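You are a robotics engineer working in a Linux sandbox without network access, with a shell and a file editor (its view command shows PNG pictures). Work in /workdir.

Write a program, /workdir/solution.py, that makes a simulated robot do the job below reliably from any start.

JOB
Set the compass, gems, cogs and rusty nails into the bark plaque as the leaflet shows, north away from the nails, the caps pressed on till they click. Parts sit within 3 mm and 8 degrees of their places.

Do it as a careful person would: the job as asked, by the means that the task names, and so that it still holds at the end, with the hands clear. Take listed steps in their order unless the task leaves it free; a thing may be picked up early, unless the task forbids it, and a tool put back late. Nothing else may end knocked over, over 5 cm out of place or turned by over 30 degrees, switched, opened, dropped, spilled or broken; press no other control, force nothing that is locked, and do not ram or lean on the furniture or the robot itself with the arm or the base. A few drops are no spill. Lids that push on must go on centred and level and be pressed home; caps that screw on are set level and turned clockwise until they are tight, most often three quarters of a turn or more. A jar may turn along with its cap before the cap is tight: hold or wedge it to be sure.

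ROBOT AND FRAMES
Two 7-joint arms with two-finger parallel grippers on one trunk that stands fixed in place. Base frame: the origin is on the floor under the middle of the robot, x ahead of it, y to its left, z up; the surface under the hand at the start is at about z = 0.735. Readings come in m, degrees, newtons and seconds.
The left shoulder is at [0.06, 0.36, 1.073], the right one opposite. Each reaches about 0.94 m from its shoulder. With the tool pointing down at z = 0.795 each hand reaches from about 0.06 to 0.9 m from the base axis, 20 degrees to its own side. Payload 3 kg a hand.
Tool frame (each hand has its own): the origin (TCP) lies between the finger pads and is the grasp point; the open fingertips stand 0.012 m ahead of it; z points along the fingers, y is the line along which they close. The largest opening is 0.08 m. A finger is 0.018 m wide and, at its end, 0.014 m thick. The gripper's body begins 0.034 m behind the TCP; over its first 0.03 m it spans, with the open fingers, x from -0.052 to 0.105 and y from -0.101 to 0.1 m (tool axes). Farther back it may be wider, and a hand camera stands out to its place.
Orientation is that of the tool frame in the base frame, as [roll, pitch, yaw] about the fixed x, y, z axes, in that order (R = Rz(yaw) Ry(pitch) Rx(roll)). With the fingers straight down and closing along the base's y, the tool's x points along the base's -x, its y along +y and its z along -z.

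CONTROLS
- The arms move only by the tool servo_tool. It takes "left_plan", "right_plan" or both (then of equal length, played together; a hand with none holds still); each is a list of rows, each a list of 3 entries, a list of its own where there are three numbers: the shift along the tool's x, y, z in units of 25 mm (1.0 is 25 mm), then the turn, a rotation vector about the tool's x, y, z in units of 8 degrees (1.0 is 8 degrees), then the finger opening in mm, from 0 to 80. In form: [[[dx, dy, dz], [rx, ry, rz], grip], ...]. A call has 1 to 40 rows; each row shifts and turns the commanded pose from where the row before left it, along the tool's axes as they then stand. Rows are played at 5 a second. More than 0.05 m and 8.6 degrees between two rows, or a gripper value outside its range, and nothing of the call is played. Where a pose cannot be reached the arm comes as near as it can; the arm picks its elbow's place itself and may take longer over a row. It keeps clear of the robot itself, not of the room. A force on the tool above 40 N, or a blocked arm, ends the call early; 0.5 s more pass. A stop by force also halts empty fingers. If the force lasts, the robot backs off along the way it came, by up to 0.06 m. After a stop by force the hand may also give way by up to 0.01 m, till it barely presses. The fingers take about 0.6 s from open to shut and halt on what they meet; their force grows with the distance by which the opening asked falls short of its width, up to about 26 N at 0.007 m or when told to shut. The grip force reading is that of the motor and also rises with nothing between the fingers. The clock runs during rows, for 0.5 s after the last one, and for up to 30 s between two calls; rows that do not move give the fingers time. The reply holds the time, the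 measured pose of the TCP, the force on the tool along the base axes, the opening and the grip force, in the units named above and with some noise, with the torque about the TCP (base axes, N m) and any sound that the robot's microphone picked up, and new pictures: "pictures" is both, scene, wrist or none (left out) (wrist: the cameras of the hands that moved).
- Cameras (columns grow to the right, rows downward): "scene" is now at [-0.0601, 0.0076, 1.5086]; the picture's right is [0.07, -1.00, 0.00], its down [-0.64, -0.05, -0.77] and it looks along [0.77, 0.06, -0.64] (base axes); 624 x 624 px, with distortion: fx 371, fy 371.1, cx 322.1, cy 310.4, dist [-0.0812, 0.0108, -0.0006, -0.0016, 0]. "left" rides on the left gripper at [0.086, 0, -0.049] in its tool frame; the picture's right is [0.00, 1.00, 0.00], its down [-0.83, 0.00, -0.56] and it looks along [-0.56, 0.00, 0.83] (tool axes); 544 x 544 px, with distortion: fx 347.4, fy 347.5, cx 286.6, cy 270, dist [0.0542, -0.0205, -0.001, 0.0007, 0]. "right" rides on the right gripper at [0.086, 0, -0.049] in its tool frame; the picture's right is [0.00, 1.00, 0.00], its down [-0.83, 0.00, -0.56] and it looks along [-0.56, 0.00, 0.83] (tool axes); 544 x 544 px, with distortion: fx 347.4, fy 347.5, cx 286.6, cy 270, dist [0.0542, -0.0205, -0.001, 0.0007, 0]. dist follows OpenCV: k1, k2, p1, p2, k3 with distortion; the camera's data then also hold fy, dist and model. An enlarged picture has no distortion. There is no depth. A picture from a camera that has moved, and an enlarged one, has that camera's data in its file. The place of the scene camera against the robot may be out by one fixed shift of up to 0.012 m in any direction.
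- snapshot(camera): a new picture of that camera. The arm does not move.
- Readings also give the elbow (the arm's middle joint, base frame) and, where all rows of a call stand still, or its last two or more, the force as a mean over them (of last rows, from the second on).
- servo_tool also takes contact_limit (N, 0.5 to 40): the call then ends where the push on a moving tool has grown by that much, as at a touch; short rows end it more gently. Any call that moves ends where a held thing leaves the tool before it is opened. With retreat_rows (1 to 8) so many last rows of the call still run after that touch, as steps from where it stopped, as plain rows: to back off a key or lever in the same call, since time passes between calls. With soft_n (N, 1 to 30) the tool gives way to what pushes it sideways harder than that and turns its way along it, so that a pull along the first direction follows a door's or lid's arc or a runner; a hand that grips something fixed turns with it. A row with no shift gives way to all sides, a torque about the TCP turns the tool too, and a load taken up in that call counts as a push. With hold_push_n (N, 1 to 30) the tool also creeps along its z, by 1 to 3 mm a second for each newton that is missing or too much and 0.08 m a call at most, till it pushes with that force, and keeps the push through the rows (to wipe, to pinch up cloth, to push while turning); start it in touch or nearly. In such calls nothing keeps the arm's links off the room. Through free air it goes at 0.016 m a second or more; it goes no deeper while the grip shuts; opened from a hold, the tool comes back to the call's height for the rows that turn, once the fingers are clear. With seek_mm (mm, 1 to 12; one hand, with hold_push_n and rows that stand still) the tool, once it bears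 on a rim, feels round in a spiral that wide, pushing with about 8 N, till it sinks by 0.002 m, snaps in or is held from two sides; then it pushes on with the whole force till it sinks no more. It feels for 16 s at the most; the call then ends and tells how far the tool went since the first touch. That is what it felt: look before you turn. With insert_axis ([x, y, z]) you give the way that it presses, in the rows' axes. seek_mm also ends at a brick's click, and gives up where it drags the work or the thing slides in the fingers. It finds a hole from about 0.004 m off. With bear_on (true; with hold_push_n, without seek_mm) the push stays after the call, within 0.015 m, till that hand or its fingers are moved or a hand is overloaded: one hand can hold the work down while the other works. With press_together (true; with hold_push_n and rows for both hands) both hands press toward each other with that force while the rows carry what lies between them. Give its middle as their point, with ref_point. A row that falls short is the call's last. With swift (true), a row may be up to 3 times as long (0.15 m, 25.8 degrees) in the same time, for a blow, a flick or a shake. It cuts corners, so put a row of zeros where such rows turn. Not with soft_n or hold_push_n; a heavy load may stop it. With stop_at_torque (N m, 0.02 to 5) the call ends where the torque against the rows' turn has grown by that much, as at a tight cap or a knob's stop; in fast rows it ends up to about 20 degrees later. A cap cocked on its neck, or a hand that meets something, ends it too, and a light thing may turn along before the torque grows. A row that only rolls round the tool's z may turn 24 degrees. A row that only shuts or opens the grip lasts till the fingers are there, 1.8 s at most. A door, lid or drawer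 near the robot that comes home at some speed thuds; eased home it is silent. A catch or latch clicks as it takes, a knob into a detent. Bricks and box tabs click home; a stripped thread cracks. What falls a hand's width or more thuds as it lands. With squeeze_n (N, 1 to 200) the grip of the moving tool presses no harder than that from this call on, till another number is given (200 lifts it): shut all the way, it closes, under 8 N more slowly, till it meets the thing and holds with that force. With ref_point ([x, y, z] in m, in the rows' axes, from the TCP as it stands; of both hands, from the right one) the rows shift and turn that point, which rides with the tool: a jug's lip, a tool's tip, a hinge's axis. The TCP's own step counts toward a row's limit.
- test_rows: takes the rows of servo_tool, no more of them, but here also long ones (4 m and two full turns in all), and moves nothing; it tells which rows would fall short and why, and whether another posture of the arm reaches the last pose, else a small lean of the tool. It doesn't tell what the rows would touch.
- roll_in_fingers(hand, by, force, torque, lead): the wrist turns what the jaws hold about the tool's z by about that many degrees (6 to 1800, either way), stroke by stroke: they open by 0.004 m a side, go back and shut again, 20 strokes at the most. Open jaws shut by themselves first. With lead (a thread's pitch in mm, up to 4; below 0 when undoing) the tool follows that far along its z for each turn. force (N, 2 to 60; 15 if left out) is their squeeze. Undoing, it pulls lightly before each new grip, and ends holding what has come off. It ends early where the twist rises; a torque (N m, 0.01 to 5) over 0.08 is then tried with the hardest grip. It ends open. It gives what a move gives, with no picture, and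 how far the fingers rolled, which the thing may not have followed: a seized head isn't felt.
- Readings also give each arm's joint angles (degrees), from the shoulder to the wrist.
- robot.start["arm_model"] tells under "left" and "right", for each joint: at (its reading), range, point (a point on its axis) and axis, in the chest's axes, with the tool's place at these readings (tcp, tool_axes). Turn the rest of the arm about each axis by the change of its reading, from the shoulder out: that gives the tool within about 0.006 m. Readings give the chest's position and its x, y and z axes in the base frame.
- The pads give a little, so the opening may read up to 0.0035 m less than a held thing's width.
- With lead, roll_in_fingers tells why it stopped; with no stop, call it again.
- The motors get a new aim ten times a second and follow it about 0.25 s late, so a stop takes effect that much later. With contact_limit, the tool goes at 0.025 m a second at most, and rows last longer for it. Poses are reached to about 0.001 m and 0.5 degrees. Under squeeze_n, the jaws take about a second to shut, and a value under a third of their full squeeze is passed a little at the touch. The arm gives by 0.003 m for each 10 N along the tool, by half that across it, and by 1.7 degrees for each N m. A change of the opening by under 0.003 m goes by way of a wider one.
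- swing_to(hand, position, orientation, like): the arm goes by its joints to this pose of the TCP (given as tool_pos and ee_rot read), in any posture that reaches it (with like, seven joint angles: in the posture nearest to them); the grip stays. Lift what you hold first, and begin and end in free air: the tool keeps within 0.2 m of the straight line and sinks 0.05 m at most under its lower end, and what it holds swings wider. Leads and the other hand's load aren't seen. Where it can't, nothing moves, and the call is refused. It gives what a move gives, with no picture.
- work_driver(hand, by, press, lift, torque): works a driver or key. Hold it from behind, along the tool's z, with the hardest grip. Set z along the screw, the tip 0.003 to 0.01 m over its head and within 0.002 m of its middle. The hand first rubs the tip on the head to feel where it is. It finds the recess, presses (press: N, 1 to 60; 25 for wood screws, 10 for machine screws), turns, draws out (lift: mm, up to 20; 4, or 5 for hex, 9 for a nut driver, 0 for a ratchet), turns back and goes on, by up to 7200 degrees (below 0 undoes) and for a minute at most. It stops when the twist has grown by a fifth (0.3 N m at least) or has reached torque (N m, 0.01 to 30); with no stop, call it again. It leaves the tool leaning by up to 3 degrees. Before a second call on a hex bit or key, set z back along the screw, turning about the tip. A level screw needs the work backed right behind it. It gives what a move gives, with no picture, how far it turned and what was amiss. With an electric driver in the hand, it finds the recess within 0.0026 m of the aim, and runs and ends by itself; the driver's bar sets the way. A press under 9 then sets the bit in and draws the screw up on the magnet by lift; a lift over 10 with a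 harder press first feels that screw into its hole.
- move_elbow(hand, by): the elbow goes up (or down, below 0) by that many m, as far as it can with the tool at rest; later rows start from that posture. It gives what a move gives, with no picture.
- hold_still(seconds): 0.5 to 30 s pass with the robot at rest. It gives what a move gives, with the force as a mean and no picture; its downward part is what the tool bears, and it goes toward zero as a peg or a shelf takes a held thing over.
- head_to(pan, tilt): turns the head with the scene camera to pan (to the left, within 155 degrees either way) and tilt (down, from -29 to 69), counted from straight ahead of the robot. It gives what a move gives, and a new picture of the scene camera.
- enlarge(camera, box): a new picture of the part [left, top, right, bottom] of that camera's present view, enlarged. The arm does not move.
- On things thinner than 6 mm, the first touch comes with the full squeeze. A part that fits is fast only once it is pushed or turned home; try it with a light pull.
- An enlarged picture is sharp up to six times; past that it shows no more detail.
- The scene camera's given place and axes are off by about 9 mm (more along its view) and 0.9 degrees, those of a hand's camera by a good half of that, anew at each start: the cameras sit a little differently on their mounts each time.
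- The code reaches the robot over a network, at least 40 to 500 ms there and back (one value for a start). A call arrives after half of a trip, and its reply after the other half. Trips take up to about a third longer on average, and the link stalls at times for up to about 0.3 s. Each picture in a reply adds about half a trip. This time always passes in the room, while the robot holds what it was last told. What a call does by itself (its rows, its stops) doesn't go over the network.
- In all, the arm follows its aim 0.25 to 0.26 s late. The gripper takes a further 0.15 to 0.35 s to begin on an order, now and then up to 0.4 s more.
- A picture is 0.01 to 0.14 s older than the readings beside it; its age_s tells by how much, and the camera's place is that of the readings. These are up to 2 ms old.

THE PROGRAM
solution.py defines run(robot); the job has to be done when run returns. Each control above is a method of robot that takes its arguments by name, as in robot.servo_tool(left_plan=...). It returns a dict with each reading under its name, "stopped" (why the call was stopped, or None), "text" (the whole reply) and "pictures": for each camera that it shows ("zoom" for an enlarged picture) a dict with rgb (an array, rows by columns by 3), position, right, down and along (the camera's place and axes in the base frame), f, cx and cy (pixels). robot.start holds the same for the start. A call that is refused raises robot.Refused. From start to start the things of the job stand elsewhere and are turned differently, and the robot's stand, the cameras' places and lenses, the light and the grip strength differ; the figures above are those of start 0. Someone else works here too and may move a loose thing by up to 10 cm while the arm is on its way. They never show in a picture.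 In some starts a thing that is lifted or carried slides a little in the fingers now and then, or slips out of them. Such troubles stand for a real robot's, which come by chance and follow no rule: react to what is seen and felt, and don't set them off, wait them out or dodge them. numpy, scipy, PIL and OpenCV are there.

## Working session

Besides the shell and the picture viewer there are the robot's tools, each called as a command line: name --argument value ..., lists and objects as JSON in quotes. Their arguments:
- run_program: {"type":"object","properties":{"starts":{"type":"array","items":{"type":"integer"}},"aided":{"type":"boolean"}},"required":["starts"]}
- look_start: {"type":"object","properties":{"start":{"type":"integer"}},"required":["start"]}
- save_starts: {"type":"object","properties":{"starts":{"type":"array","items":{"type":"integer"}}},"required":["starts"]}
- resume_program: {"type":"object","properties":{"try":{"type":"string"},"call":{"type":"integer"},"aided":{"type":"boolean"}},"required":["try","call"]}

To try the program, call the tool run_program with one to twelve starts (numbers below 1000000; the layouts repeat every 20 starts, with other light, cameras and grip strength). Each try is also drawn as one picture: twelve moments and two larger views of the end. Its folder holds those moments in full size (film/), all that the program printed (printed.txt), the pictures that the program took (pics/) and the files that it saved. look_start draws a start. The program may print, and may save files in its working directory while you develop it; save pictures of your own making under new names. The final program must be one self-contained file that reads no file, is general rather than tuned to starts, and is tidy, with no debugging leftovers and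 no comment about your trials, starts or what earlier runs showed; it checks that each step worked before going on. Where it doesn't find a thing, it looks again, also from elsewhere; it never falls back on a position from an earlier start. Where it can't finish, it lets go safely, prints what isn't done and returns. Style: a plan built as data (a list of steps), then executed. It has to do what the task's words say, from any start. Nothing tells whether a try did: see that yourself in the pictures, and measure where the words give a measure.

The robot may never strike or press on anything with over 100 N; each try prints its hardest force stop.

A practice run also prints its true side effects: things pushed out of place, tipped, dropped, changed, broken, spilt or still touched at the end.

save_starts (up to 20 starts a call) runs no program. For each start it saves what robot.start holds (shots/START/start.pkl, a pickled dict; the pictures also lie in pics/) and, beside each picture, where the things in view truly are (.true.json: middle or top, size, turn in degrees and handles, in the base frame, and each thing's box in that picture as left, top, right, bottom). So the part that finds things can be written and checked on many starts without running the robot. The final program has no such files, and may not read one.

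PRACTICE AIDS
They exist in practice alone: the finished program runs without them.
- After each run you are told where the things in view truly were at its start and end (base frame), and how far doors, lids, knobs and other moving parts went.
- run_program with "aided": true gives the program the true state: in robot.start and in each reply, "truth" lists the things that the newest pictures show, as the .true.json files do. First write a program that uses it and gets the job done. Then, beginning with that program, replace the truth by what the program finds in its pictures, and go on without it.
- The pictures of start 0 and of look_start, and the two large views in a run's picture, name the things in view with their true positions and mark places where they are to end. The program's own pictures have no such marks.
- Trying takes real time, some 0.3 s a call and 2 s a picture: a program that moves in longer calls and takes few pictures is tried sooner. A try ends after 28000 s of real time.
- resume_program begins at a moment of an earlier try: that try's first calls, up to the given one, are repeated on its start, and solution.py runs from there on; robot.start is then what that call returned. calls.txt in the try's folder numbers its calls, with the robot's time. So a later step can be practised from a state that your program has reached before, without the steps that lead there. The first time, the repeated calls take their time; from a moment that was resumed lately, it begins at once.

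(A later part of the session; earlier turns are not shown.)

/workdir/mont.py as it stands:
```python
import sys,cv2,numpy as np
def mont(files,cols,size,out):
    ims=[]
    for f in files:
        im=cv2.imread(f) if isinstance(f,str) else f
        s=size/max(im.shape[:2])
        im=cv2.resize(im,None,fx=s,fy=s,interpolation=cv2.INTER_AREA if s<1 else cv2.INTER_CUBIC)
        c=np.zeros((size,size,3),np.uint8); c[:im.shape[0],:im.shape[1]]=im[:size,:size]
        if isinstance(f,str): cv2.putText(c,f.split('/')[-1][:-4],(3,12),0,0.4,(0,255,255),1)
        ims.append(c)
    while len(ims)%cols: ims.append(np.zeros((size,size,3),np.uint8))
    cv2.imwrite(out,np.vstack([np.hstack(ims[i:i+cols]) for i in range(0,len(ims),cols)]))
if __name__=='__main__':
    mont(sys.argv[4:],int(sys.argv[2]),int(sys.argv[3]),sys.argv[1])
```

```bash
cd /workdir && cat src/4_room.py src/5_arm.py
```

```text
# ----------------------------------------------------------------------------------- obstacles

@dataclass
class Block:
    """A box whose upright edges are rounded; a cylinder if they are rounded all the way."""
    pose: np.ndarray
    half: tuple
    rounding: float = 0

    def covers(self, points):
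        """Whether the points lie over or under it, if it stands square."""
        return (abs(np.asarray(points)[..., :2] - self.pose[:2, 3]) < self.half[:2]).all(-1)


def slab(x, y, top):
    """A block on the table, between the x and y limits in mm."""
    return Block(shift(np.mean(x) * MM, np.mean(y) * MM, top - 0.1), (np.ptp(x) * MM / 2, np.ptp(y) * MM / 2, 0.1))


def cylinder(pose, radius, height):
    return Block(pose, (radius, radius, height / 2), radius)


WORK_BOARD = slab((-145, 155), (-370, 370), BOARD)
PLAQUE = slab((-112, 112), (-60, 60), 0)
RACK = slab((-40, 96), (145, 255), RACK_TOP)
FIXTURES = [
    slab((-900, 900), (-1500, 1500), TABLE), WORK_BOARD, PLAQUE,
    slab((-124, 124), (-18, 18), -8 * MM), slab((-18, 18), (-71, 71), -8 * MM),     # cleats
    slab((-40, 96), (145, 155), RACK_TOP), slab((-40, 96), (245, 255), RACK_TOP),   # rails of the nail rack
    slab((-150, 175), (408, 660), 48 * MM), slab((-110, 140), (440, 630), 75 * MM),  # washing basket
    slab((-150, 250), (-700, -398), 5 * MM),                                        # folded shirts
] + [cylinder(shift(*pin, PIN_TOP / 2), 2.5 * MM, PIN_TOP) for pin in PINS]
LEAFLET_SLOPE = 26


def find_leaflet(view):
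    """The leaflet, which leans back from the dark line at its foot."""
    line = grid(4.5 * MM, np.linspace(-0.12, 0.12, 60), MM)
    feet = [turn("z", heading) @ shift(x, 0, TABLE) for heading in np.arange(-6, 6, 0.5)
            for x in np.arange(0.16, 0.21, 0.5 * MM)]
    light = view.sample(view.tones[..., 0], np.array([apply(foot, line) for foot in feet]))
    foot = feet[np.median(light, axis=1).argmin()]
    return Block(foot @ turn("y", LEAFLET_SLOPE) @ shift(0.05, 0, 0.15), (0.05, 0.31, 0.16))


@cache
def hand_points(opening):
    """Points on the hand in the tool's frame and the extra room that each needs; opening in mm."""
    finger = [grid(np.linspace(-9, 9, 5), np.linspace(0, 14, 4), (-6, 1, 5, 9)),
              grid(np.linspace(-6.5, 6.5, 4), np.linspace(0, 14, 4), 12),
              grid((-10, 0, 10), (12, 20), -15), grid((-10.5, 0, 10.5), (11, 18, 26), (-24, -32))]
    finger = np.vstack(finger) + (0, opening / 2, 0)
    body = [grid(np.linspace(-x, x, count), np.linspace(-102, 102, 19), z)
            for x, count, z in ((20, 5, -34), (26, 2, -55), (32, 2, -90))]
    body += [grid((-54, -42, -30), (-18, 0, 18), (-45, -65, -86)),      # box on its back
             grid((74, 86, 98), (-13, 0, 13), -48), grid(112, (-13, 0, 13), (-60, -85))]    # camera
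    body += [ring(radius, z=z, count=16) for radius, z in ((48, -110), (75, -135), (75, -200), (75, -270))]
    points = np.vstack([finger, finger * (1, -1, 1), *body]) * MM
    return points, (np.arange(len(points)) >= 2 * len(finger)) * 2 * MM


class Room:
    """Measures gaps to a set of blocks. Height over a level top counts fourfold."""

    def __init__(self, blocks):
        self.blocks = list(blocks)
        poses = np.array([inverse(block.pose) for block in blocks])
        self.axes = np.float32(poses[:, :3, :3].transpose(1, 0, 2))
        self.offsets = np.float32(poses[:, :3, 3].T[..., None])
        self.rounding = np.float32([[block.rounding] for block in blocks])
        self.half = np.float32([block.half for block in blocks]).T[..., None]
        self.stretch = np.float32(np.where(abs(poses[:, 2, 2:3]) > 0.98, 4, 1))

    def gaps(self, points, padding=0):
        x, y, z = abs(self.axes @ np.float32(points.T) + self.offsets) - self.half - np.float32(padding)
        x, y, z = x + self.rounding, y + self.rounding, z * self.stretch
        flat = np.hypot(np.maximum(x, 0), np.maximum(y, 0)) + np.minimum(np.maximum(x, y), 0) - self.rounding
        return (np.hypot(np.maximum(flat, 0), np.maximum(z, 0)) + np.minimum(np.maximum(flat, z), 0)).min(0)

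    def hand_gap(self, tool, opening):
        points, padding = hand_points(round(opening / MM))
        return self.gaps(apply(tool, points), padding).min()

    def hidden_share(self, points, eye):
        along = np.geomspace(0.01, 1, 24)[:, None, None]
        gaps = self.gaps((points + along * (eye - points)).reshape(-1, 3))
        return (gaps.reshape(len(along), -1).min(0) < 0).mean()


def support(kind, x, y):
    """Height of what bears such a part at this place."""
    for block, top in [(RACK, RACK_TOP)] * (kind is NAIL) + [(PLAQUE, 0), (WORK_BOARD, BOARD)]:
        if block.covers((x, y)):
            return top
    return TABLE


# ---------------------------------------------------------------------------- cameras and arms

HAND_CAMERA = shift(0.086, 0, -0.0498) @ turn("xyz", (-34.25, 0, 90))
FINGERTIP = 12 * MM
ARM_LENGTH, WRIST_OFFSET, HAND_LENGTH = 0.719, 0.088, 0.207
CALIBRATION_POSES = ((-0.07, -0.09, 0.15, 0, 0), (-0.02, 0.06, 0.13, -20, 10),     # x, y, z, yaw, lean
                     (0, -0.08, 0.12, 90, -10), (-0.02, 0, 0.14, 170, 10))


def tool_pose(position, yaw=0.0, lean=0.0, roll=0.0):
    """Fingers down. At yaw 0 the camera looks north; a positive lean raises it."""
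    return make_pose(turn("ZYX", (yaw, lean, roll))[:3, :3] * (-1, 1, -1), position)


def tool_angles(tool):
    return Rotation.from_matrix(tool[:3, :3] * (-1, 1, -1)).as_euler("ZYX", degrees=True)


def stated_pose(picture):
    return frame(picture["position"], picture["along"], picture["right"])


class Camera:
    """A camera on a carrier: the head or a tool."""

    def __init__(self, robot, name, mount):
        self.robot, self.name, self.mount = robot, name, mount
        self.lens = robot.start["pictures"].get(name) or robot.snapshot(camera=name)["pictures"][name]
        self.carrier = stated_pose(self.lens)       # in the base frame
        self.plaque = np.eye(4)                     # in the base frame
        self.gain = np.ones(3)

    @property
    def pose(self):
        return inverse(self.plaque) @ self.carrier @ self.mount

    def picture(self, points):
        """An enlarged picture that holds these points."""
        lens, size = self.lens, len(self.lens["rgb"])
        local = apply(inverse(self.pose), points)
        flat = np.clip(local[:, :2] / np.maximum(local[:, 2:], 0.02), -1.2, 1.2)
        pixels = flat * (1 + lens["dist"][0] * (flat ** 2).sum(1, keepdims=True)) * lens["f"]
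        pixels = np.clip(pixels + (lens["cx"], lens["cy"]), 0, size)
        side = int(np.clip(np.ptp(pixels, axis=0).max(), size / 6, size))
        left, top = (int(v) for v in np.clip((pixels.min(0) + pixels.max(0) - side) / 2, 0, size - side))
        return self.robot.enlarge(camera=self.name, box=[left, top, left + side, top + side])["pictures"]["zoom"]

    def view(self, middle, radius):
        around = middle + ring(radius, count=8) @ frame(middle, middle - self.pose[:3, 3], self.pose[:3, 0])[:3, :3].T
        return View(self.picture(around), self.pose, self.gain)

    def plaque_shot(self):
        return self.picture(grid((-0.105, 0.11), (-0.075, 0.075), 0)), self.carrier

    def calibrate(self, shots, plaque_leeway, mount_leeway):
        plaque, mount, gain, agreement = calibrate(shots, self.plaque, self.mount, plaque_leeway, mount_leeway)
        if agreement < 0.55:
            raise Setback(f"the {self.name} camera cannot make out the plaque")
        self.plaque, self.mount, self.gain = plaque, mount, gain


class Arm:
    def __init__(self, robot, side):
        self.robot, self.side = robot, side
        self.inward = 1 if side == "right" else -1
        self.camera = Camera(robot, side, HAND_CAMERA)
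        self.shoulder = np.add(robot.start["arm_model"][side]["point"][0], robot.start["chest position"])
        self.heard = ""
        self.read(robot.start)
        self.commanded = self.camera.carrier        # in the base frame
        self.opening = min(self.width, 0.08)

    def read(self, reply):
        self.camera.carrier = shift(*reply[f"{self.side}_tool_pos"]) @ turn("xyz", reply[f"{self.side}_ee_rot"])
        self.width = reply[f"{self.side}_gripper_width"]
        self.heard += str(reply.get("heard", ""))

    @property
    def at(self):
        return inverse(self.camera.plaque) @ self.camera.carrier

    @property
    def aim(self):
        return inverse(self.camera.plaque) @ self.commanded

    def wrist(self, tool):
        """From the shoulder to the wrist."""
        return apply(tool, (0, 0, -HAND_LENGTH)) - apply(inverse(self.camera.plaque), self.shoulder)

    def easy_yaw(self, tool):
        """The yaw at which the last joint stands in the middle of its range."""
        x, y, _ = self.wrist(tool)
        return np.degrees(np.arctan2(y, x)) + 45 * self.inward

    def coordinates(self, tool):
        """Position, yaw, lean and roll, with the yaw counted the way that the wrist can turn."""
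        yaw, lean, roll = tool_angles(tool)
        easy = self.easy_yaw(tool)
        return np.array([*tool[:3, 3], easy + wrap(yaw - easy), lean, roll])

    def slack(self, tool):
        """By how much the arm is short of being stretched out."""
        wrist = self.wrist(tool)
        along = wrist @ tool[:3, 2]
        return ARM_LENGTH - np.hypot(along, np.sqrt(wrist @ wrist - along ** 2) - WRIST_OFFSET)

    def strain(self, tool):
        """A cost that grows toward the limits of the arm's reach and of its wrist."""
        twist = abs(self.coordinates(tool)[3] - self.easy_yaw(tool))
        slack = self.slack(tool)
        return twist / 400 + max(twist - 135, 0) / 6 + (max(0.03 - slack, 0) * 55) ** 2 + 100 * (slack < 0 or twist > 162)

    def drawn_in(self, tool):
        """The pose moved toward the shoulder until it is within easy reach."""
        while self.slack(tool) < 0.025:
            tool = shift(*unit(self.wrist(tool)[:2]) * -0.01) @ tool
        return tool

    def between(self, start, goal, stride, swing=8.0):
        a, b = self.coordinates(start), self.coordinates(goal)
        count = int(max(distance(start, goal) / stride, abs(b - a)[3:].sum() / swing)) + 1
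        return [tool_pose(c[:3], *c[3:]) for c in np.linspace(a, b, count + 1)[1:]]

    def rows(self, poses):
        steps = [inverse(a) @ b for a, b in zip([self.aim] + poses, poses)]
        return [[(step[:3, 3] / 0.025).tolist(),
                 (Rotation.from_matrix(step[:3, :3]).as_rotvec(degrees=True) / 8).tolist(),
                 float(np.clip(self.opening / MM, 0, 80))] for step in steps]

    def path(self, goals, stride, swing=8.0):
        return [pose for a, b in zip([self.aim, *goals], goals) for pose in self.between(a, b, stride, swing)]

    def play(self, poses, **options):
        reply = self.robot.servo_tool(**{f"{self.side}_plan": self.rows(poses)}, **options)
        self.read(reply)
        self.commanded = self.camera.plaque @ poses[-1]
        return reply["stopped"]

    def move(self, *goals, stride=0.045, rest=2):
        """Moves through free air and comes to rest."""
        poses = self.path(goals, stride) + [goals[-1]] * rest
        for first in range(0, len(poses), 40):
            if stopped := self.play(poses[first:first + 40]):
                self.commanded = self.camera.carrier
                raise Setback(f"the {self.side} arm {stopped}")
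        if distance(self.at, goals[-1]) > 8 * MM or twist_angle(self.at, goals[-1]) > 3:
            self.commanded = self.camera.carrier
            raise Setback(f"the {self.side} arm fell short of its goal")

    def grip(self, opening):
        self.opening = opening
        self.play([self.aim] * 2)

    def creep(self, goal, limit=4.0, stride=2 * MM):
        """Moves slowly toward goal and tells whether a push of limit newtons stopped it."""
        stopped = self.play(self.path([goal], stride, 4)[:39] + [goal], contact_limit=limit)
        self.commanded = self.camera.carrier
        return bool(stopped)

    def seek(self):
        """Feels round, pressing lightly, until what it holds sinks in."""
        self.play([self.aim] * 6, hold_push_n=5, seek_mm=3.5, insert_axis=(-self.aim[2, :3]).tolist())
        self.commanded = self.camera.carrier

    def route(self, start, goal, room, opening):
        """Waypoints up from start, across above everything in the way, and down to goal."""
        if distance(start, goal) < 0.03 and twist_angle(start, goal) < 15:
            return [goal]
        for height, back in ((0.05, 0), (0.08, 0), (0.13, 0), (0.13, 0.04), (0.18, 0.07), (0.24, 0.1)):
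            over = [shift(-back, 0, max(height - pose[2, 3], 0)) @ pose for pose in (start, goal)]
            margin = min(0.015, *(room.hand_gap(pose, opening) for pose in (start, goal)))
            if all(room.hand_gap(pose, opening) >= margin - MM for pose in self.between(*over, 0.02)):
                break
        return [pose for pose, end in zip(over, (start, goal)) if distance(pose, end) > MM] + [goal]

    def reaches(self, *goals):
        for stride, swing in ((0.1, 25), (0.2, 50), (0.4, 90)):
            if len(poses := self.path(goals, stride, swing)) <= 40:
                break
        try:
            return "fall short" not in self.robot.test_rows(**{f"{self.side}_plan": self.rows(poses)})["text"]
        except self.robot.Refused:
            return False

    def travel(self, goal, room, **options):
        self.move(*self.route(self.aim, goal, room, max(self.width, self.opening)), **options)

    @property
    def rest_pose(self):
        return inverse(self.camera.plaque) @ tool_pose((0.42, -0.5 * self.inward, 1.03), 20 * self.inward)

    def park(self, room):
        if distance(self.aim, self.rest_pose) > 0.02:
            self.travel(self.rest_pose, room, rest=0)

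    def calibrate(self, plaque, room):
        """Looks at the plaque from four sides to learn where it is and how the camera sits on the hand."""
        self.camera.plaque, shots = plaque, []
        for x, y, z, yaw, lean in CALIBRATION_POSES:
            self.travel(self.drawn_in(tool_pose((x, y * self.inward, z), yaw * self.inward, lean)), room, rest=3)
            shots.append(self.camera.plaque_shot())
        self.camera.calibrate(shots, np.array([0.02, 0.02, 0.001, 1e-5, 1e-5, 0.05]), np.repeat([0.006, 0.012], 3))

    def face(self, target, radius, room, earlier=(), reach=0.16):
        """Goes where the camera sees the target well, and from another side than the earlier views."""
        probes = target + np.vstack([ring(0.7 * radius, count=6), [(0, 0, 0)]]) + (0, 0, 3 * MM)
        yaw_now, options = self.coordinates(self.aim)[3], []
        for yaw, (slant, lean), far in itertools.product(range(0, 360, 20), ((36, 0), (20, 0), (50, -12), (20, 20)),
                                                         (0, 0.05)):
            tool = tool_pose((0, 0, 0), yaw, lean)
            eye = target + apply(turn("ZY", (yaw, -slant)), UP * (reach + far))
            tool[:3, 3] = eye - apply(tool, self.camera.mount[:3, 3])
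            cost = abs(slant - 36) / 50 + abs(lean) / 50 + 10 * far + self.strain(tool)
            cost += abs(self.coordinates(tool)[3] - yaw_now) / 200
            cost += sum(max(45 - angle(eye - target, view.eye - target), 0) / 12 for view in earlier)
            if tool[2, 3] > 0.04:
                options.append((cost + 5 * room.hidden_share(probes, eye), tool))
        options.sort(key=lambda option: option[0])
        clear = (tool for _, tool in options if room.hand_gap(tool, 0.08) > 0.012)
        for tool in itertools.islice(clear, 12):
            route = self.route(self.aim, tool, room, max(self.width, self.opening))
            if self.reaches(*route):
                return self.move(*route)
        raise Setback(f"the {self.side} hand finds no place to look from")
```

```bash
cd /workdir && cat src/6_grips.py
```

```text
# -------------------------------------------------------------------------------- choosing grips

RELEASE = 6 * MM            # by how much the fingers open to let go
TOO_COSTLY = 20
FREE_SPOTS = sorted([(x, y) for x in (-0.11, -0.07, -0.03, 0.01, 0.05) for y in np.arange(-0.32, 0.33, 0.04)]
                    + [(-0.22, y) for y in np.arange(-0.2, 0.21, 0.05)], key=lambda spot: abs(spot[1]))


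@dataclass(eq=False)
class Grip:
    arm: Arm
    tool: np.ndarray        # where the tool takes the part
    hold: np.ndarray        # the part's pose in the tool's frame
    style: tuple            # equal for grips that differ only by a turn about the part's axis
    opening: float = 0


def cheapest_first(options, expand, limit=TOO_COSTLY):
    """Yields (cost, result) in rising order, given (cost, option) in rising order.

    expand(option) gives pairs of added cost and result; it is only called when that may matter.
    """
    waiting, serial = [], itertools.count()
    for cost, option in itertools.chain(options, [(limit, None)]):
        while waiting and waiting[0][0] <= min(cost, limit):
            yield heapq.heappop(waiting)[::2]
        if cost >= limit:
            return
        for added, result in expand(option):
            heapq.heappush(waiting, (cost + added, next(serial), result))


def crowding(gap):
    return TOO_COSTLY if gap < 0.7 * MM else 3 * max(1 - gap / (6 * MM), 0) ** 2


def width_across(kind, hold):
    """How far the fingers must open to clear the part on both sides."""
    return 2 * abs(apply(hold, kind.shells[0])[:, 1]).max()


@cache
def grip_shapes(kind):
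    """(cost, style, tool pose in the part's frame) of the grips that close across the part's axis."""
    shapes = []
    line = grid(0, 0, np.arange(0.25 * MM, min(kind.bodies[0][2][1] * MM, kind.height), 0.5 * MM) - kind.height / 2)
    for lean, back, aside in itertools.product(np.arange(-150, 151, 7.5), (0, 1.2, 2.5, 4, 6), (0, -3, 3, -6, 6)):
        tool = tool_pose((0, 0, 0), 0, lean) @ shift(aside * MM, 0, (kind.bite - back) * MM - FINGERTIP)
        x, _, z = apply(inverse(tool), line).T
        touching = ((abs(x) < 8 * MM) & (z < FINGERTIP - (MM if abs(lean) > 40 else 0))).sum() / 2
        if touching >= 4:
            shapes.append((back / 3 + abs(aside) / 4 + max(6.5 - touching, 0) / 2, (lean, back, aside), tool))
    return shapes


def grips(part, arms, rough=False):
    """Yields (cost, grip), cheapest first. arms maps each arm to what it costs to call on it.

    A rough grip takes a tumbled gem or cap from above in whatever way it lies.
    """
    kind = part.kind
    if part.tilt < 8 and kind is not NAIL or rough:
        base = frame(part.middle, UP, part.pose[:3, 2 if rough else 0])
    else:
        base = frame(part.middle, part.pose[:3, 2], UP)
    options = []
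    for spin in range(0, 360, 18):
        spun = base @ turn("z", spin)
        if abs(spun[2, 1]) < 0.35:
            options += [(cost + abs(spun[2, 1]) * 8 + abs(abs(style[0]) - 90 * (kind is NAIL)) / 25, (spun, style, tool))
                        for cost, style, tool in grip_shapes(kind) if spun[2, :3] @ tool[:3, 2] < -0.64]

    def with_arms(option):
        spun, style, tool = option
        tool = spun @ tool
        for arm, cost in arms.items():
            swing = abs(arm.coordinates(tool)[3] - yaws[arm])
            yield cost + arm.strain(tool) + swing / 500, Grip(arm, tool, inverse(tool) @ part.pose, style)

    yaws = {arm: arm.coordinates(arm.aim)[3] for arm in arms}
    return cheapest_first(sorted(options, key=lambda option: option[0]), with_arms)


def fitting(kind, grip, room):
    """Yields the added cost and the grip with the best opening at which the hand gets to the part."""
    way = [grip.tool, grip.tool @ shift(0, 0, -0.012), grip.tool @ shift(0, 0, -0.03), shift(0, 0, 0.012) @ grip.tool]
    options = []
    for spare, cost in ((8 * MM, 0), (4 * MM, 1)):
        opening, gap = width_across(kind, grip.hold) + spare, 1
        for tool in way:
            if gap > 0:
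                gap = min(gap, room.hand_gap(tool, opening))
        options.append((cost + crowding(gap), replace(grip, opening=opening)))
        if options[-1][0] < 1:
            break
    yield min(options, key=lambda option: option[0])


def release_cost(kind, grip, tool, room):
    cost = grip.arm.strain(tool)
    if cost < TOO_COSTLY:
        cost += crowding(room.hand_gap(tool, width_across(kind, grip.hold) + RELEASE))
    return cost


def seatings(step, grip, room):
    """(cost, tool pose), cheapest first, of the ways to let the part go in or just over its seat."""
    kind = step.kind
    if kind is NAIL:
        level = frame(step.seat[:3, 3], step.seat[:3, 2], UP) @ inverse(frame((0, 0, 0), UP, -grip.hold[2, :3]))
        goals = [(drop / 4 - 1, shift(0, 0, drop * MM) @ level) for drop in (4, 5, 6.5, 8, 10)]
    else:
        goals = [(0, step.seat @ turn("z", spin)) for spin in np.arange(0, 360, kind.period or 18)]
    tools = [(cost, goal @ inverse(grip.hold)) for cost, goal in goals]
    lean = angle(-UP, tools[0][1][:3, 2])
    options = [(cost + (max(lean - 15, 0) / 10) ** 2 + release_cost(kind, grip, tool, room), tool)
               for cost, tool in tools if lean < 34]
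    return sorted((option for option in options if option[0] < TOO_COSTLY), key=lambda option: option[0])


def free_spots(part, room):
    """(cost, place) of the best few places with room all round to put the part down."""
    reach = grid(0, np.linspace(-1, 1, 11), 0) * part.kind.size if part.kind is NAIL else ring(part.kind.radius, count=12)
    spots = []
    for x, y in FREE_SPOTS:
        level = support(CAP, x, y)
        if room.gaps(reach + (x, y, level + 7.5 * MM)).min() > 0.024 and all(
                support(CAP, x + dx, y + dy) == level for dx, dy, _ in reach * 1.2):
            far = np.hypot(x + 0.15, y) * 6 + np.linalg.norm((x, y) - part.middle[:2]) * 2
            spots.append((far + (level == TABLE) * 0.6, np.array([x, y, level])))
    return sorted(spots, key=lambda spot: spot[0])[:3]


def set_downs(kind, grip, spots, room, on_side=False):
    """(cost, tool pose), cheapest first, of a few ways to put the part down level or on its side."""
    options = []
    for lean in np.arange(-30, 46, 7.5):
        tilt = Part(kind, tool_pose((0, 0, 0), 0, lean) @ grip.hold).tilt
        off = abs(tilt - 90) * 1.2 if on_side else tilt
        if off > (8 if kind is NAIL else 35):
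            continue
        for yaw in range(0, 360, 30):
            tool = tool_pose((0, 0, 0), yaw, lean)
            pose = tool @ grip.hold
            if kind is not NAIL or abs(pose[0, 2]) < 0.1:
                cost = (off / 20) ** 2 + (lean / 35) ** 2 + twist_angle(pose, turn("z", -90)) / 60 * (kind.period == 360)
                options += [(cost + far, shift(*(place + UP * kind.depth(pose) - pose[:3, 3])) @ tool)
                            for far, place in spots]
    return list(itertools.islice(cheapest_first(sorted(options, key=lambda option: option[0]),
                                                lambda tool: [(release_cost(kind, grip, tool, room), tool)]), 4))
```

```bash
cd /workdir && cat src/7_job.py; cat dev/rec.py dev/lib.py dev/data.py dev/tplan.py
```

```text
# ------------------------------------------------------------------------------------- the job

ATTEMPTS = 8
HOVER = 0.045               # how far short of a part the hand stops for a last look
HEAD_LOOKS = [np.array([-0.04, y, BOARD]) for y in (-0.28, 0, 0.28)]
FAR_LOOKS = [np.array([-0.33, y, TABLE]) for y in (-0.28, 0, 0.28)]
HAND_LOOKS = [np.array([x, y, BOARD]) for x, y in ((0.13, 0), (-0.04, 0), (0.13, 0.2), (-0.04, 0.2), (0.05, 0.36),
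                                                   (0.13, -0.2), (-0.04, -0.2), (0.05, -0.36))]


def raised(pose, height):
    return shift(0, 0, height) @ pose


class Worker:
    """The robot at its work, and what it knows of the parts."""

    def __init__(self, robot):
        self.robot = robot
        self.arms = [Arm(robot, "right"), Arm(robot, "left")]
        self.head = Camera(robot, "scene", np.eye(4))
        self.arm = None                 # the one that is over the board
        self.held = None                # the kind of part in its fingers, and the grip
        self.fixtures = list(FIXTURES)
        self.first_views = []
        self.loose, self.seated = [], {}

    def room(self, without=()):
        parts = [*self.loose, *self.seated.values()]
        return Room(self.fixtures + [part.block for part in parts if part not in without])

    def use(self, arm):
        """Clears the board for this arm or, with None, for the head's view."""
        if self.arm not in (arm, None):
            self.arm.park(self.room())
        self.arm = arm
        return arm

    def nearest_arm(self, *places):
        def cost(arm):
            slack = [arm.slack(tool_pose(place)) for place in places]
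            return sum(max(0.03 - value, 0) for value in slack) - slack[0] / 20 + 0.008 * (arm is not self.arm)
        return self.use(min(self.arms, key=cost))

    # --- getting ready

    def get_ready(self):
        paths = [arm.path([raised(arm.aim, max(arm.rest_pose[2, 3] - arm.aim[2, 3], 0)), arm.rest_pose], 0.045)
                 for arm in self.arms]
        for arm, path in zip(self.arms, paths):
            arm.opening = 0.08
            arm.play(path)
        self.find_plaque()
        self.first_views = [self.head.view(place, 0.19) for place in HEAD_LOOKS]
        self.fixtures.append(find_leaflet(self.first_views[1]))
        for arm in reversed(self.arms):
            self.use(arm).calibrate(self.head.plaque, self.room())
        self.loose = survey([(view, place, 0.25) for view, place in zip(self.first_views, HEAD_LOOKS)],
                            self.wanted(), [])

    def find_plaque(self):
        for pan, tilt in ((0, 47), (25, 45), (-25, 45), (0, 58), (50, 45), (-50, 45)):
            self.head.carrier = stated_pose(self.robot.head_to(pan=pan, tilt=tilt)["pictures"]["scene"])
            eye, along = self.head.carrier[:3, 3], self.head.carrier[:3, 2]
            self.head.plaque = shift(*(eye + along * (TABLE_IN_BASE - TABLE - eye[2]) / along[2]))
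            score, pose = match_plaque(self.head.view(np.zeros(3), 0.36), 0.25, range(-30, 31, 5))
            if score > 0.5:
                self.head.plaque = self.head.plaque @ pose
                return self.head.calibrate([self.head.plaque_shot()], np.array([1e-5] * 5 + [0.1]),
                                           np.repeat([0.01, 0.016], 3))
        raise Setback("the plaque is nowhere to be seen")

    # --- looking for parts

    def wanted(self):
        return [step.kind for step in PLAN if step not in self.seated]

    def head_looks(self, far=False):
        self.use(None)
        looks = [(self.head.view(place, 0.19), place, 0.25, first) for place, first in zip(HEAD_LOOKS, self.first_views)]
        return looks + [(self.head.view(place, 0.19), place, 0.22) for place in FAR_LOOKS if far]

    def hand_looks(self, place):
        self.nearest_arm(place).face(place, 0.05, self.room(), reach=0.24)
        return [(self.arm.camera.view(place, 0.15), place, 0.14)]

    def guesses(self, kind):
        """Yields likely poses of a part of this kind, looking farther and closer as they prove wrong."""
        wrong = []

        def offer(parts):
            for part in parts[:1]:
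                yield part
                wrong.append(Part(kind, part.pose))

        yield from offer([part for part in self.loose if part.kind is kind])
        wrong.clear()
        for far in (False, True):
            self.loose = survey(self.head_looks(far), self.wanted(), [*self.seated.values(), *wrong])
            yield from offer([part for part in self.loose if part.kind is kind])
        for place in HAND_LOOKS:
            known = [*self.seated.values(), *(part for part in self.loose if part.kind is not kind), *wrong]
            yield from offer(survey(self.hand_looks(place), [kind], known))

    def inspect(self, guess, seat):
        """Looks at a part from close by until its pose is plain. Gives the part and the views, or None."""
        kind, target, views = guess.kind, guess.middle, []
        arm = self.nearest_arm(target, seat[:3, 3])
        arm.opening = 0.08
        for _ in range(4):
            arm.face(target, kind.radius, self.room([guess]), views, 0.2 if kind is NAIL else 0.16)
            views.append(arm.camera.view(target, kind.size + 0.025))
            part = identify(kind, views, target, 0.021, thorough=len(views) > 1)
            if part.score < 0.35:
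                return None
            if part.score > (0.5 if len(views) > 1 else 0.66) and len(views) > kind.domed + (part.tilt > 8):
                return part, views
            if part.score > 0.6:
                target = part.middle
        return None

    def find(self, kind, seat):
        for guess in self.guesses(kind):
            found = self.inspect(guess, seat)
            self.loose = [part for part in self.loose if part is not guess]
            if found:
                part, views = found
                if all(other.kind is not kind or distance(other.pose, part.pose) > 8 * MM
                       for other in self.seated.values()):
                    self.loose.insert(0, part)
                    return part, views
        raise Missing(f"the {kind.name} cannot be found")

    # --- planning a move

    def ways_down(self, part, step, room):
        """(cost, rough grip or not, function that lists where a grip can let go) for each sort of move."""
        kind, spots = part.kind, free_spots(part, room)
        ways = [(0, False, lambda grip: seatings(step, grip, room))] if step else []
        ways.append((5, False, lambda grip: set_downs(kind, grip, spots, room)))
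        if kind.domed and part.tilt > 45:
            ways += [(cost, rough, lambda grip: set_downs(kind, grip, spots, room, on_side=True))
                     for cost, rough in ((10, False), (11, True))]
        return ways

    def choose(self, part, step, handled):
        """The best grip, and whether it takes the part straight to its seat; None if there is none."""
        kind, room = part.kind, self.room([part])
        arms = {arm: float(arm is not self.arm) for arm in self.arms}

        def best(way):
            toll, rough, releases = way
            known = {}

            def with_releases(grip):
                key = grip if kind.period or rough or kind is NAIL else (grip.arm, grip.style)
                if key not in known:
                    known[key] = releases(grip)
                return [(cost, (grip, tool)) for cost, tool in known[key][:1]]

            def with_opening(move):
                return [(cost, (grip, move[1])) for cost, grip in fitting(kind, move[0], room)]

            failed = []
            for cost, (grip, release) in cheapest_first(cheapest_first(grips(part, arms, rough), with_releases),
                                                        with_opening):
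                if len(failed) > 25:
                    break
                if all(other.arm is not grip.arm or twist_angle(other.tool, grip.tool) > 12 for other in failed):
                    arm, hover = self.use(grip.arm), grip.tool @ shift(0, 0, -HOVER)
                    if arm.reaches(*arm.route(arm.aim, hover, room, 0.08), grip.tool,
                                   *arm.route(grip.tool, release, room, grip.opening)):
                        return [(cost, (grip, toll == 0))]
                    failed.append(grip)
            return []

        ways = [(way[0] + (way[0] > 0) * (part.tilt < 8) * min(2 * handled, 8), way)
                for way in self.ways_down(part, step, room)]
        return next(cheapest_first(ways, best, 2 * TOO_COSTLY), (0, None))[1]

    def covering(self, part):
        """A loose part that lies over this one, or None."""
        above = np.vstack([apply(part.pose, part.kind.shells[0] * share) + UP * height
                           for share in (0.3, 0.6, 0.9) for height in np.arange(6, 25, 3) * MM])
        return next((other for other in self.loose if other is not part and other.score > 0.55
                     and other.middle[2] > part.middle[2] + 4 * MM and Room([other.block]).gaps(above).min() < 0), None)

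    # --- moving a part

    def pick_up(self, part, views, grip):
        kind, arm = part.kind, self.use(grip.arm)
        arm.opening = grip.opening
        arm.travel(grip.tool @ shift(0, 0, -HOVER), self.room(), rest=3)
        view = arm.camera.view(part.middle, kind.size + 0.012)
        pose = refine(kind, part.pose, [*views, view], TUMBLED_DOUBT if part.tilt > 8 else LEVEL_DOUBT)
        if visible_edges(kind, pose, view)[1] > 0.7 and agreement(kind, pose, [view]) < 0.25:
            raise Setback(f"the {kind.name} is no longer where it was")
        tool = pose @ inverse(grip.hold)
        if arm.creep(tool @ shift(0, 0, -0.018), 5, 5 * MM) or arm.creep(tool, 5, 3 * MM):
            if distance(arm.at, tool) > 2.5 * MM:
                raise Setback(f"the fingers met something on the way to the {kind.name}")
        arm.grip(0)
        hold = inverse(arm.at) @ pose
        hold[1, 3] = 0
        grip = replace(grip, tool=arm.at, hold=hold)
        if not -5 * MM < arm.width - width_across(kind, hold) < 2.5 * MM or arm.width < 1.5 * MM:
            raise Setback(f"the fingers did not close on the {kind.name}")
        self.loose.remove(part)
        self.held = kind, grip
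        if arm.creep(raised(arm.aim, 0.02), 10, 4 * MM):
            self.check_hold()
            arm.creep(grip.tool, 5)
            self.held = None
            raise Setback(f"the {kind.name} is caught")
        arm.move(raised(arm.aim, 0.025), stride=0.015)
        self.check_hold()

    def check_hold(self):
        """Feels whether the part is still in the fingers, and looks how it sits there."""
        (kind, grip), arm = self.held, self.arm
        if arm.width < max(1.5 * MM, kind.radius):
            self.held = None
            raise Setback(f"the {kind.name} slipped out of the fingers")
        pose = arm.at @ grip.hold
        part = held_fit(kind, pose, arm.at, arm.camera.view(pose[:3, 3], kind.size + 0.012))
        if part.score > 0.35:
            grip.hold = inverse(arm.at) @ part.pose

    def carry(self, releases, height):
        """Goes to this height over the best of the release poses that is in reach, and gives that pose."""
        arm, room = self.arm, self.room()
        yaw = arm.coordinates(arm.aim)[3]
        for _, tool in sorted(releases, key=lambda r: r[0] + abs(arm.coordinates(r[1])[3] - yaw) / 250)[:10]:
            route = arm.route(arm.aim, raised(tool, height), room, arm.width)
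            if arm.reaches(*route, tool):
                arm.move(*route, stride=0.035, rest=3)
                return tool
        return None

    def open_hand(self):
        arm, self.held = self.arm, None
        arm.grip(min(arm.width + RELEASE + MM, 0.08))
        arm.creep(raised(arm.aim, 0.016), 8, 4 * MM)
        arm.move(raised(arm.aim, 0.035), stride=0.02)

    def put_down(self):
        """Sets the part in the hand down where there is room to take it anew."""
        (kind, grip), arm = self.held, self.arm
        for _, _, releases in self.ways_down(Part(kind, grip.tool @ grip.hold), None, self.room()):
            if (tool := self.carry(releases(grip), 0.03)) is not None:
                break
        else:
            tool = grip.tool
            arm.travel(raised(tool, 0.03), self.room())
        arm.creep(raised(tool, 6 * MM), 4, 5 * MM) or arm.creep(raised(tool, -1.5 * MM), 3, 1.5 * MM)
        pose = arm.at @ grip.hold
        self.open_hand()
        self.loose.insert(0, Part(kind, pose, 1))

    def insert(self, step, tool):
        """Lowers the part in the hand into its seat, feeling for the way in if it catches."""
        (kind, grip), arm = self.held, self.arm
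        goal = tool @ grip.hold
        for _ in range(3):
            self.check_hold()
            tool = goal @ inverse(grip.hold)
            if arm.slack(tool) < 0 or self.room().hand_gap(raised(tool, 1.5 * MM), arm.width + 3 * MM) < 0:
                raise Setback(f"the {kind.name} has shifted too far in the fingers")
            arm.heard = ""
            for height, stride in ((step.entry + 7 * MM, 4 * MM), (step.entry + 2 * MM, 2 * MM),
                                   (0 if kind is NAIL else -2 * MM, 2 * MM)):
                if arm.creep(raised(tool, height), 4, stride):
                    break
            if arm.at[2, 3] > tool[2, 3] + 2.4 * MM and arm.width > kind.radius and kind is not NAIL:
                arm.seek()
                arm.creep(raised(arm.aim, tool[2, 3] - arm.at[2, 3] - 2 * MM))
            if arm.at[2, 3] < tool[2, 3] + 2.4 * MM:
                return
            arm.creep(raised(arm.aim, step.entry + 0.014), 15, 4 * MM)
        raise Setback(f"the {kind.name} does not go in")

    def press_home(self):
        """Presses the cap till it clicks or, if no click is heard, till it holds against a light pull."""
        arm = self.arm
        for push in (16, 28):
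            arm.creep(raised(arm.aim, -(3 + 0.3 * push) * MM), push, 1.2 * MM)
            if "snap" in arm.heard or "click" in arm.heard:
                return
        arm.creep(raised(arm.aim, MM), 40)
        if not arm.creep(raised(arm.aim, 4 * MM), 3, MM):
            raise Setback("the cap does not click home")

    def look_at_seat(self, step, views):
        """The part as seen at its seat, from one or two more sides if the views leave a doubt."""
        kind, place = step.kind, step.seat[:3, 3]
        while True:
            if views:
                part = seated_fit(step, views)
                if part.score > 0.4 and in_seat(step, part) or len(views) >= 3:
                    return part
            arm = self.nearest_arm(place)
            arm.opening = 0.08
            arm.face(place, kind.radius, self.room([self.seated.get(step)]), views, 0.2 if kind is NAIL else 0.16)
            views = [*views, arm.camera.view(place, kind.size + 0.012)]

    def move_part(self, part, views, step, handled=0):
        """Takes a part to the step's seat, or else to a better place. Tells whether it went to the seat."""
        if not (choice := self.choose(part, step, handled)):
            raise Setback(f"there is no way to take hold of the {part.kind.name}")
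        grip, direct = choice
        self.pick_up(part, views, grip)
        tool = self.carry(seatings(step, self.held[1], self.room()), step.entry + 0.02) if direct else None
        if tool is None:
            self.put_down()
            return False
        self.insert(step, tool)
        if step.clicks:
            self.press_home()
            self.seated[step] = Part(step.kind, step.seat, 1)
        self.open_hand()
        return True

    def attempt(self, step, handled):
        part, views = self.find(step.kind, step.seat)
        if step.clicks or not in_seat(step, part, 1 + handled / 20):
            if cover := self.covering(part):
                self.loose.sort(key=lambda other: other is not cover)
                self.move_part(*self.find(cover.kind, cover.pose), None)
                return
            if not self.move_part(part, views, step, handled) or step.clicks:
                return
            part = self.look_at_seat(step, [self.arm.camera.view(step.seat[:3, 3], step.kind.size + 0.012)])
            if part.score < 0.35:
                raise Setback(f"the {step.kind.name} is not in its seat")
            self.loose.insert(0, part)
            if not in_seat(step, part):
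                return
        self.loose.remove(part)
        self.seated[step] = replace(part, score=1)

    def let_go(self):
        """Puts down what the hand holds, and lifts the hand clear."""
        if not (arm := self.arm):
            return
        try:
            arm.commanded = arm.camera.carrier
            arm.play([arm.aim])
            if self.held and arm.width > 1.5 * MM:
                arm.creep(raised(arm.aim, 0.025), 15, 4 * MM)
                self.put_down()
        except (Setback, self.robot.Refused):
            arm.creep(raised(arm.aim, TABLE - arm.aim[2, 3]), 4, 4 * MM)
        if arm.at[2, 3] < 0.05 or self.held:
            self.open_hand()

    def do(self, step):
        for handled in range(ATTEMPTS):
            if step in self.seated:
                return
            try:
                self.attempt(step, handled)
            except Missing as setback:
                return print(f"{step.name}: {setback}")
            except (Setback, self.robot.Refused) as setback:
                print(f"{step.name}: {setback}")
                self.let_go()
                self.loose = survey(self.head_looks(), self.wanted(), list(self.seated.values()))

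    def review(self):
        """Looks over the plaque and forgets the steps that no longer hold."""
        self.use(None)
        view = self.head.view(np.zeros(3), 0.125)
        for step in list(self.seated):
            part = seated_fit(step, [view])
            if part.score < 0.4 or not in_seat(step, part):
                part = self.look_at_seat(step, [])
                covered = any(step.kind in other.after for other in self.seated)
                if not covered and (part.score < 0.25 or not in_seat(step, part, 1.3)):
                    del self.seated[step]

    def ready_for(self, step):
        return all(other in self.seated for other in PLAN if other.kind in step.after)


def run(robot):
    worker = Worker(robot)
    try:
        worker.get_ready()
        for _ in range(3):
            for step in PLAN:
                if worker.ready_for(step):
                    worker.do(step)
            worker.review()
            if not worker.wanted():
                break
    except (Setback, robot.Refused) as setback:
        print(f"Stopping: {setback}")
    try:
        worker.let_go()
        worker.use(None)
    except (Setback, robot.Refused) as setback:
        print(f"The hand is not clear: {setback}")
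    undone = [step.name for step in PLAN if step not in worker.seated]
    print("Not done: " + "; ".join(undone) if undone else "The plaque is complete.")


# ======== DEV RECORDER
import pickle as _pk, time as _time, traceback as _tb, os as _os, sys as _sys
_LOG = {'views': [], 'calls': [], 'notes': []}
_F = [None]
np.set_printoptions(suppress=True, linewidth=200, precision=1)
def _p(*a):
    if _F[0] is None: _F[0] = open('trace.txt', 'w')
    print(*a, file=_F[0], flush=True)
class _Rec:
    def __init__(s, r): s._r = r; s.start = r.start; s.Refused = r.Refused; s.nz = 0; s.truth = r.start.get('truth'); s.t = 0
    def __getattr__(s, n):
        f = getattr(s._r, n)
        def g(**k):
            d = f(**k)
            if d.get('truth') is not None: s.truth = d['truth']
            s.t = d.get('time_s', s.t)
            if n == 'enlarge': s.nz += 1
            ex = [l for l in d['text'].split('\n') if not l.startswith(('left_', 'right_', 'left j', 'right j', 'time', 'chest', 'head', 'every row')) and 'times; it has' not in l]
            side = 'left' if 'left_plan' in k or k.get('hand') == 'left' else 'right'
            if n in ('servo_tool', 'swing_to'):
                _p('   .', s.t, side[0], n[:2], len(k.get(side + '_plan', [])), {a: b for a, b in k.items() if 'plan' not in a}, d[side + '_tool_pos'], d[side + '_ee_rot'], 'w', d[side + '_gripper_width'], 'F', d[side + '_ft_force'], 'q', [round(q) for q in d[side + '_joint angles']], *ex)
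            elif ex: _p('   .', n, *[e[:260] for e in ex])
            return d
        return g
_pic0 = Camera.picture
def _pic(self, points):
    p = _pic0(self, points)
    _LOG['views'].append(dict(i=self.robot.nz - 1, cam=self.name, carrier=self.carrier, mount=self.mount, plaque=self.plaque, gain=self.gain, f=p['f'], cx=p['cx'], cy=p['cy'], truth=self.robot.truth, tag=_TAG[0], t=self.robot.t, middle=np.mean(points, 0), by=[f.name for f in _tb.extract_stack()[-6:-1]]))
    return p
Camera.picture = _pic
_TAG = ['']
_run0 = run
def run(robot):
    r = _Rec(robot); _LOG['robot'] = None; _TAG.append(r)
    try: _run0(r)
    except Exception: print(_tb.format_exc()); _p(_tb.format_exc())
    _pk.dump(_LOG, open('log.pkl', 'wb'))
    _p('END t', r.t, 'cpu', _time.process_time(), 'zooms', r.nz)
import glob,sys,types
m=types.ModuleType('sol');sys.modules['sol']=m
src=''.join(open(f).read() for f in sorted(glob.glob('/workdir/src/[0-9]_*.py')))
open('/tmp/sol_all.py','w').write(src)
exec(compile(src,'/tmp/sol_all.py','exec'),m.__dict__)
globals().update({k:v for k,v in m.__dict__.items() if not k.startswith('__')});sol=m
import pickle
np.set_printoptions(suppress=True,linewidth=200,precision=2)
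from lib import *
import glob,json,os
NAMES={'bezel':BEZEL,'compass':COMPASS,'teal':TEAL_GEM,'orange':ORANGE_GEM,'large brass':LARGE_COG,'copper':MEDIUM_COG,'small steel':SMALL_COG,'dome cap':CAP,'nail':NAIL}
def kind_of(n):
    for k,v in NAMES.items():
        if k in n: return v
def load(run):
    L=pickle.load(open(f'{run}/log.pkl','rb'));fs=sorted(glob.glob(f'{run}/pics/*zoom.png'),key=lambda f:int(os.path.basename(f).split('_')[0]))
    for v in L['views']: v['file']=fs[v['i']];v['run']=run
    if run.split('/')[-1][:3] in ('009','010'):
        for cam in ('scene','left','right'):
            vs=[v for v in L['views'] if v['cam']==cam]
            for v in vs: v['plaque'],v['mount'],v['gain']=vs[-1]['plaque'],vs[-1]['mount'],1
            g=colour_gain([view(v) for v in vs if v['tag'] in ('cal','headcal')])
            for v in vs: v['gain']=g
    return L
def view(v):
    p=dict(rgb=cv2.imread(v['file'])[...,::-1],f=v['f'],cx=v['cx'],cy=v['cy'])
    return View(p,inverse(v['plaque'])@v['carrier']@v['mount'],v['gain'])
def true_plaque(L):
    for v in L['views']:
        for t in v['truth'] or []:
            if t['name']=='bark plaque': return np.array([*t['centre'][:2],0.775])
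def all_truth(L):
    T={}
    for v in L['views']:
        for t in v['truth'] or []:
            if 'centre' in t and kind_of(t['name']): T.setdefault((t['name'],round(t['centre'][0]*50),round(t['centre'][1]*50)),t)
    return list(T.values())
RUNS=['/workdir/runs/009_start4','/workdir/runs/009_start6']+sorted(glob.glob('/workdir/runs/010_*'),key=lambda r:int(r.split('start')[1]))
def part_views():
    out=[]
    for r in RUNS:
        L=load(r);tp=true_plaque(L);g={}
        for v in L['views']:
            if v['tag'][:1]==('part',): g.setdefault(str(v['tag'][2]['centre']),[]).append(v)
        for vs in g.values():
            t=vs[0]['tag'][2]
            out.append(dict(run=r.split('start')[1],kind=kind_of(t['name']),t=t,c=np.array(t['centre'])-tp,vs=vs))
    return out
import sys; sys.path.append('/workdir')
from mont import mont
def draw(v,part,r=None,size=300,text=''):
    r=r or part.kind.size+0.01
    c=v.project(part.middle);h=r*v.scale(part.middle);s=size/2/h
    M=np.float32([[s,0,size/2-s*c[0]],[0,s,size/2-s*c[1]]])
    im=cv2.warpAffine(np.clip(v.rgb*1.2,0,255).astype(np.uint8)[...,::-1],M,(size,size),flags=cv2.INTER_CUBIC)
    for x,y in v.project(part.kind.edges(part.pose,v.eye)[:,:3])*s+M[:,2]: cv2.circle(im,(round(x),round(y)),1,(255,0,255),-1)
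    cv2.putText(im,text,(3,16),0,.55,(0,255,255),1);return im
from data import *
import time
class Fake:
    Refused=KeyError
    def __init__(s,n): s.start=pickle.load(open(f'/workdir/shots/{n}/start.pkl','rb'))
    def test_rows(s,**k): return {'text':''}
P=part_views()
sel=sys.argv[1:]
for r in RUNS:
    n=r.split('start')[1]
    if sel and n not in sel: continue
    L=load(r);tp=true_plaque(L);w=Worker(Fake(n));t0=time.time()
    for a in w.arms: a.camera.plaque=shift(*tp);a.park=lambda room:None
    vs=[(view(v),v['middle'],.25) for v in L['views'] if v['tag']=='survey']
    w.fixtures.append(find_leaflet(vs[1][0]));w.loose=survey(vs,w.wanted(),[])
    T=[(kind_of(t['name']),np.array(t['centre'])-tp) for t in all_truth(L)]
    bad=[(p.kind.name,round(p.score,2),round(e*1000)) for p in w.loose for e in [min(np.linalg.norm(c-p.middle) for k,c in T if k is p.kind)] if e>.005 or p.score<.6]
    print('==',n,'survey %.0fs'%(time.time()-t0),len(w.loose),bad)
    for p in P:
        if p['run']==n and p['t']['tilt']:
            b=identify(p['kind'],[view(v) for v in p['vs']],p['c'],.006,True)
            if (n,p['t']['tilt'])==('6',89): b.pose=shift(.1625,.094,-.0325)@turn('x',90)
            w.loose=[b]+[q for q in w.loose if not (q.kind is b.kind and distance(q.pose,b.pose)<.035)]
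    w.arm=w.arms[0];o=[]
    for st in PLAN:
        part=next((p for p in w.loose if p.kind is st.kind),None);t0=time.time()
        if not part: continue
        if c:=w.covering(part): o.append('COVER '+c.kind.name+str(bool(w.choose(c,None,0))));c.pose=shift(-.1,-.2,-.019)@turn('x',90)
        c=w.choose(part,st,0)
        o.append(f"{st.kind.name[:3]}{'(T%d)'%part.tilt if part.tilt>8 else ''} "+(f"{c[0].arm.side[0]}{'' if c[1] else '*'} %d,%d"%tuple(c[0].arm.coordinates(c[0].tool)[3:5].round())+(' s%g,%g,%g'%c[0].style if any(c[0].style[1:]) or part.tilt>8 else '') if c else 'NONE')+(' %.0fs'%(time.time()-t0) if time.time()-t0>2 else ''))
        w.loose.remove(part);w.seated[st]=Part(st.kind,st.seat,1)
    print(' | '.join(o))
```

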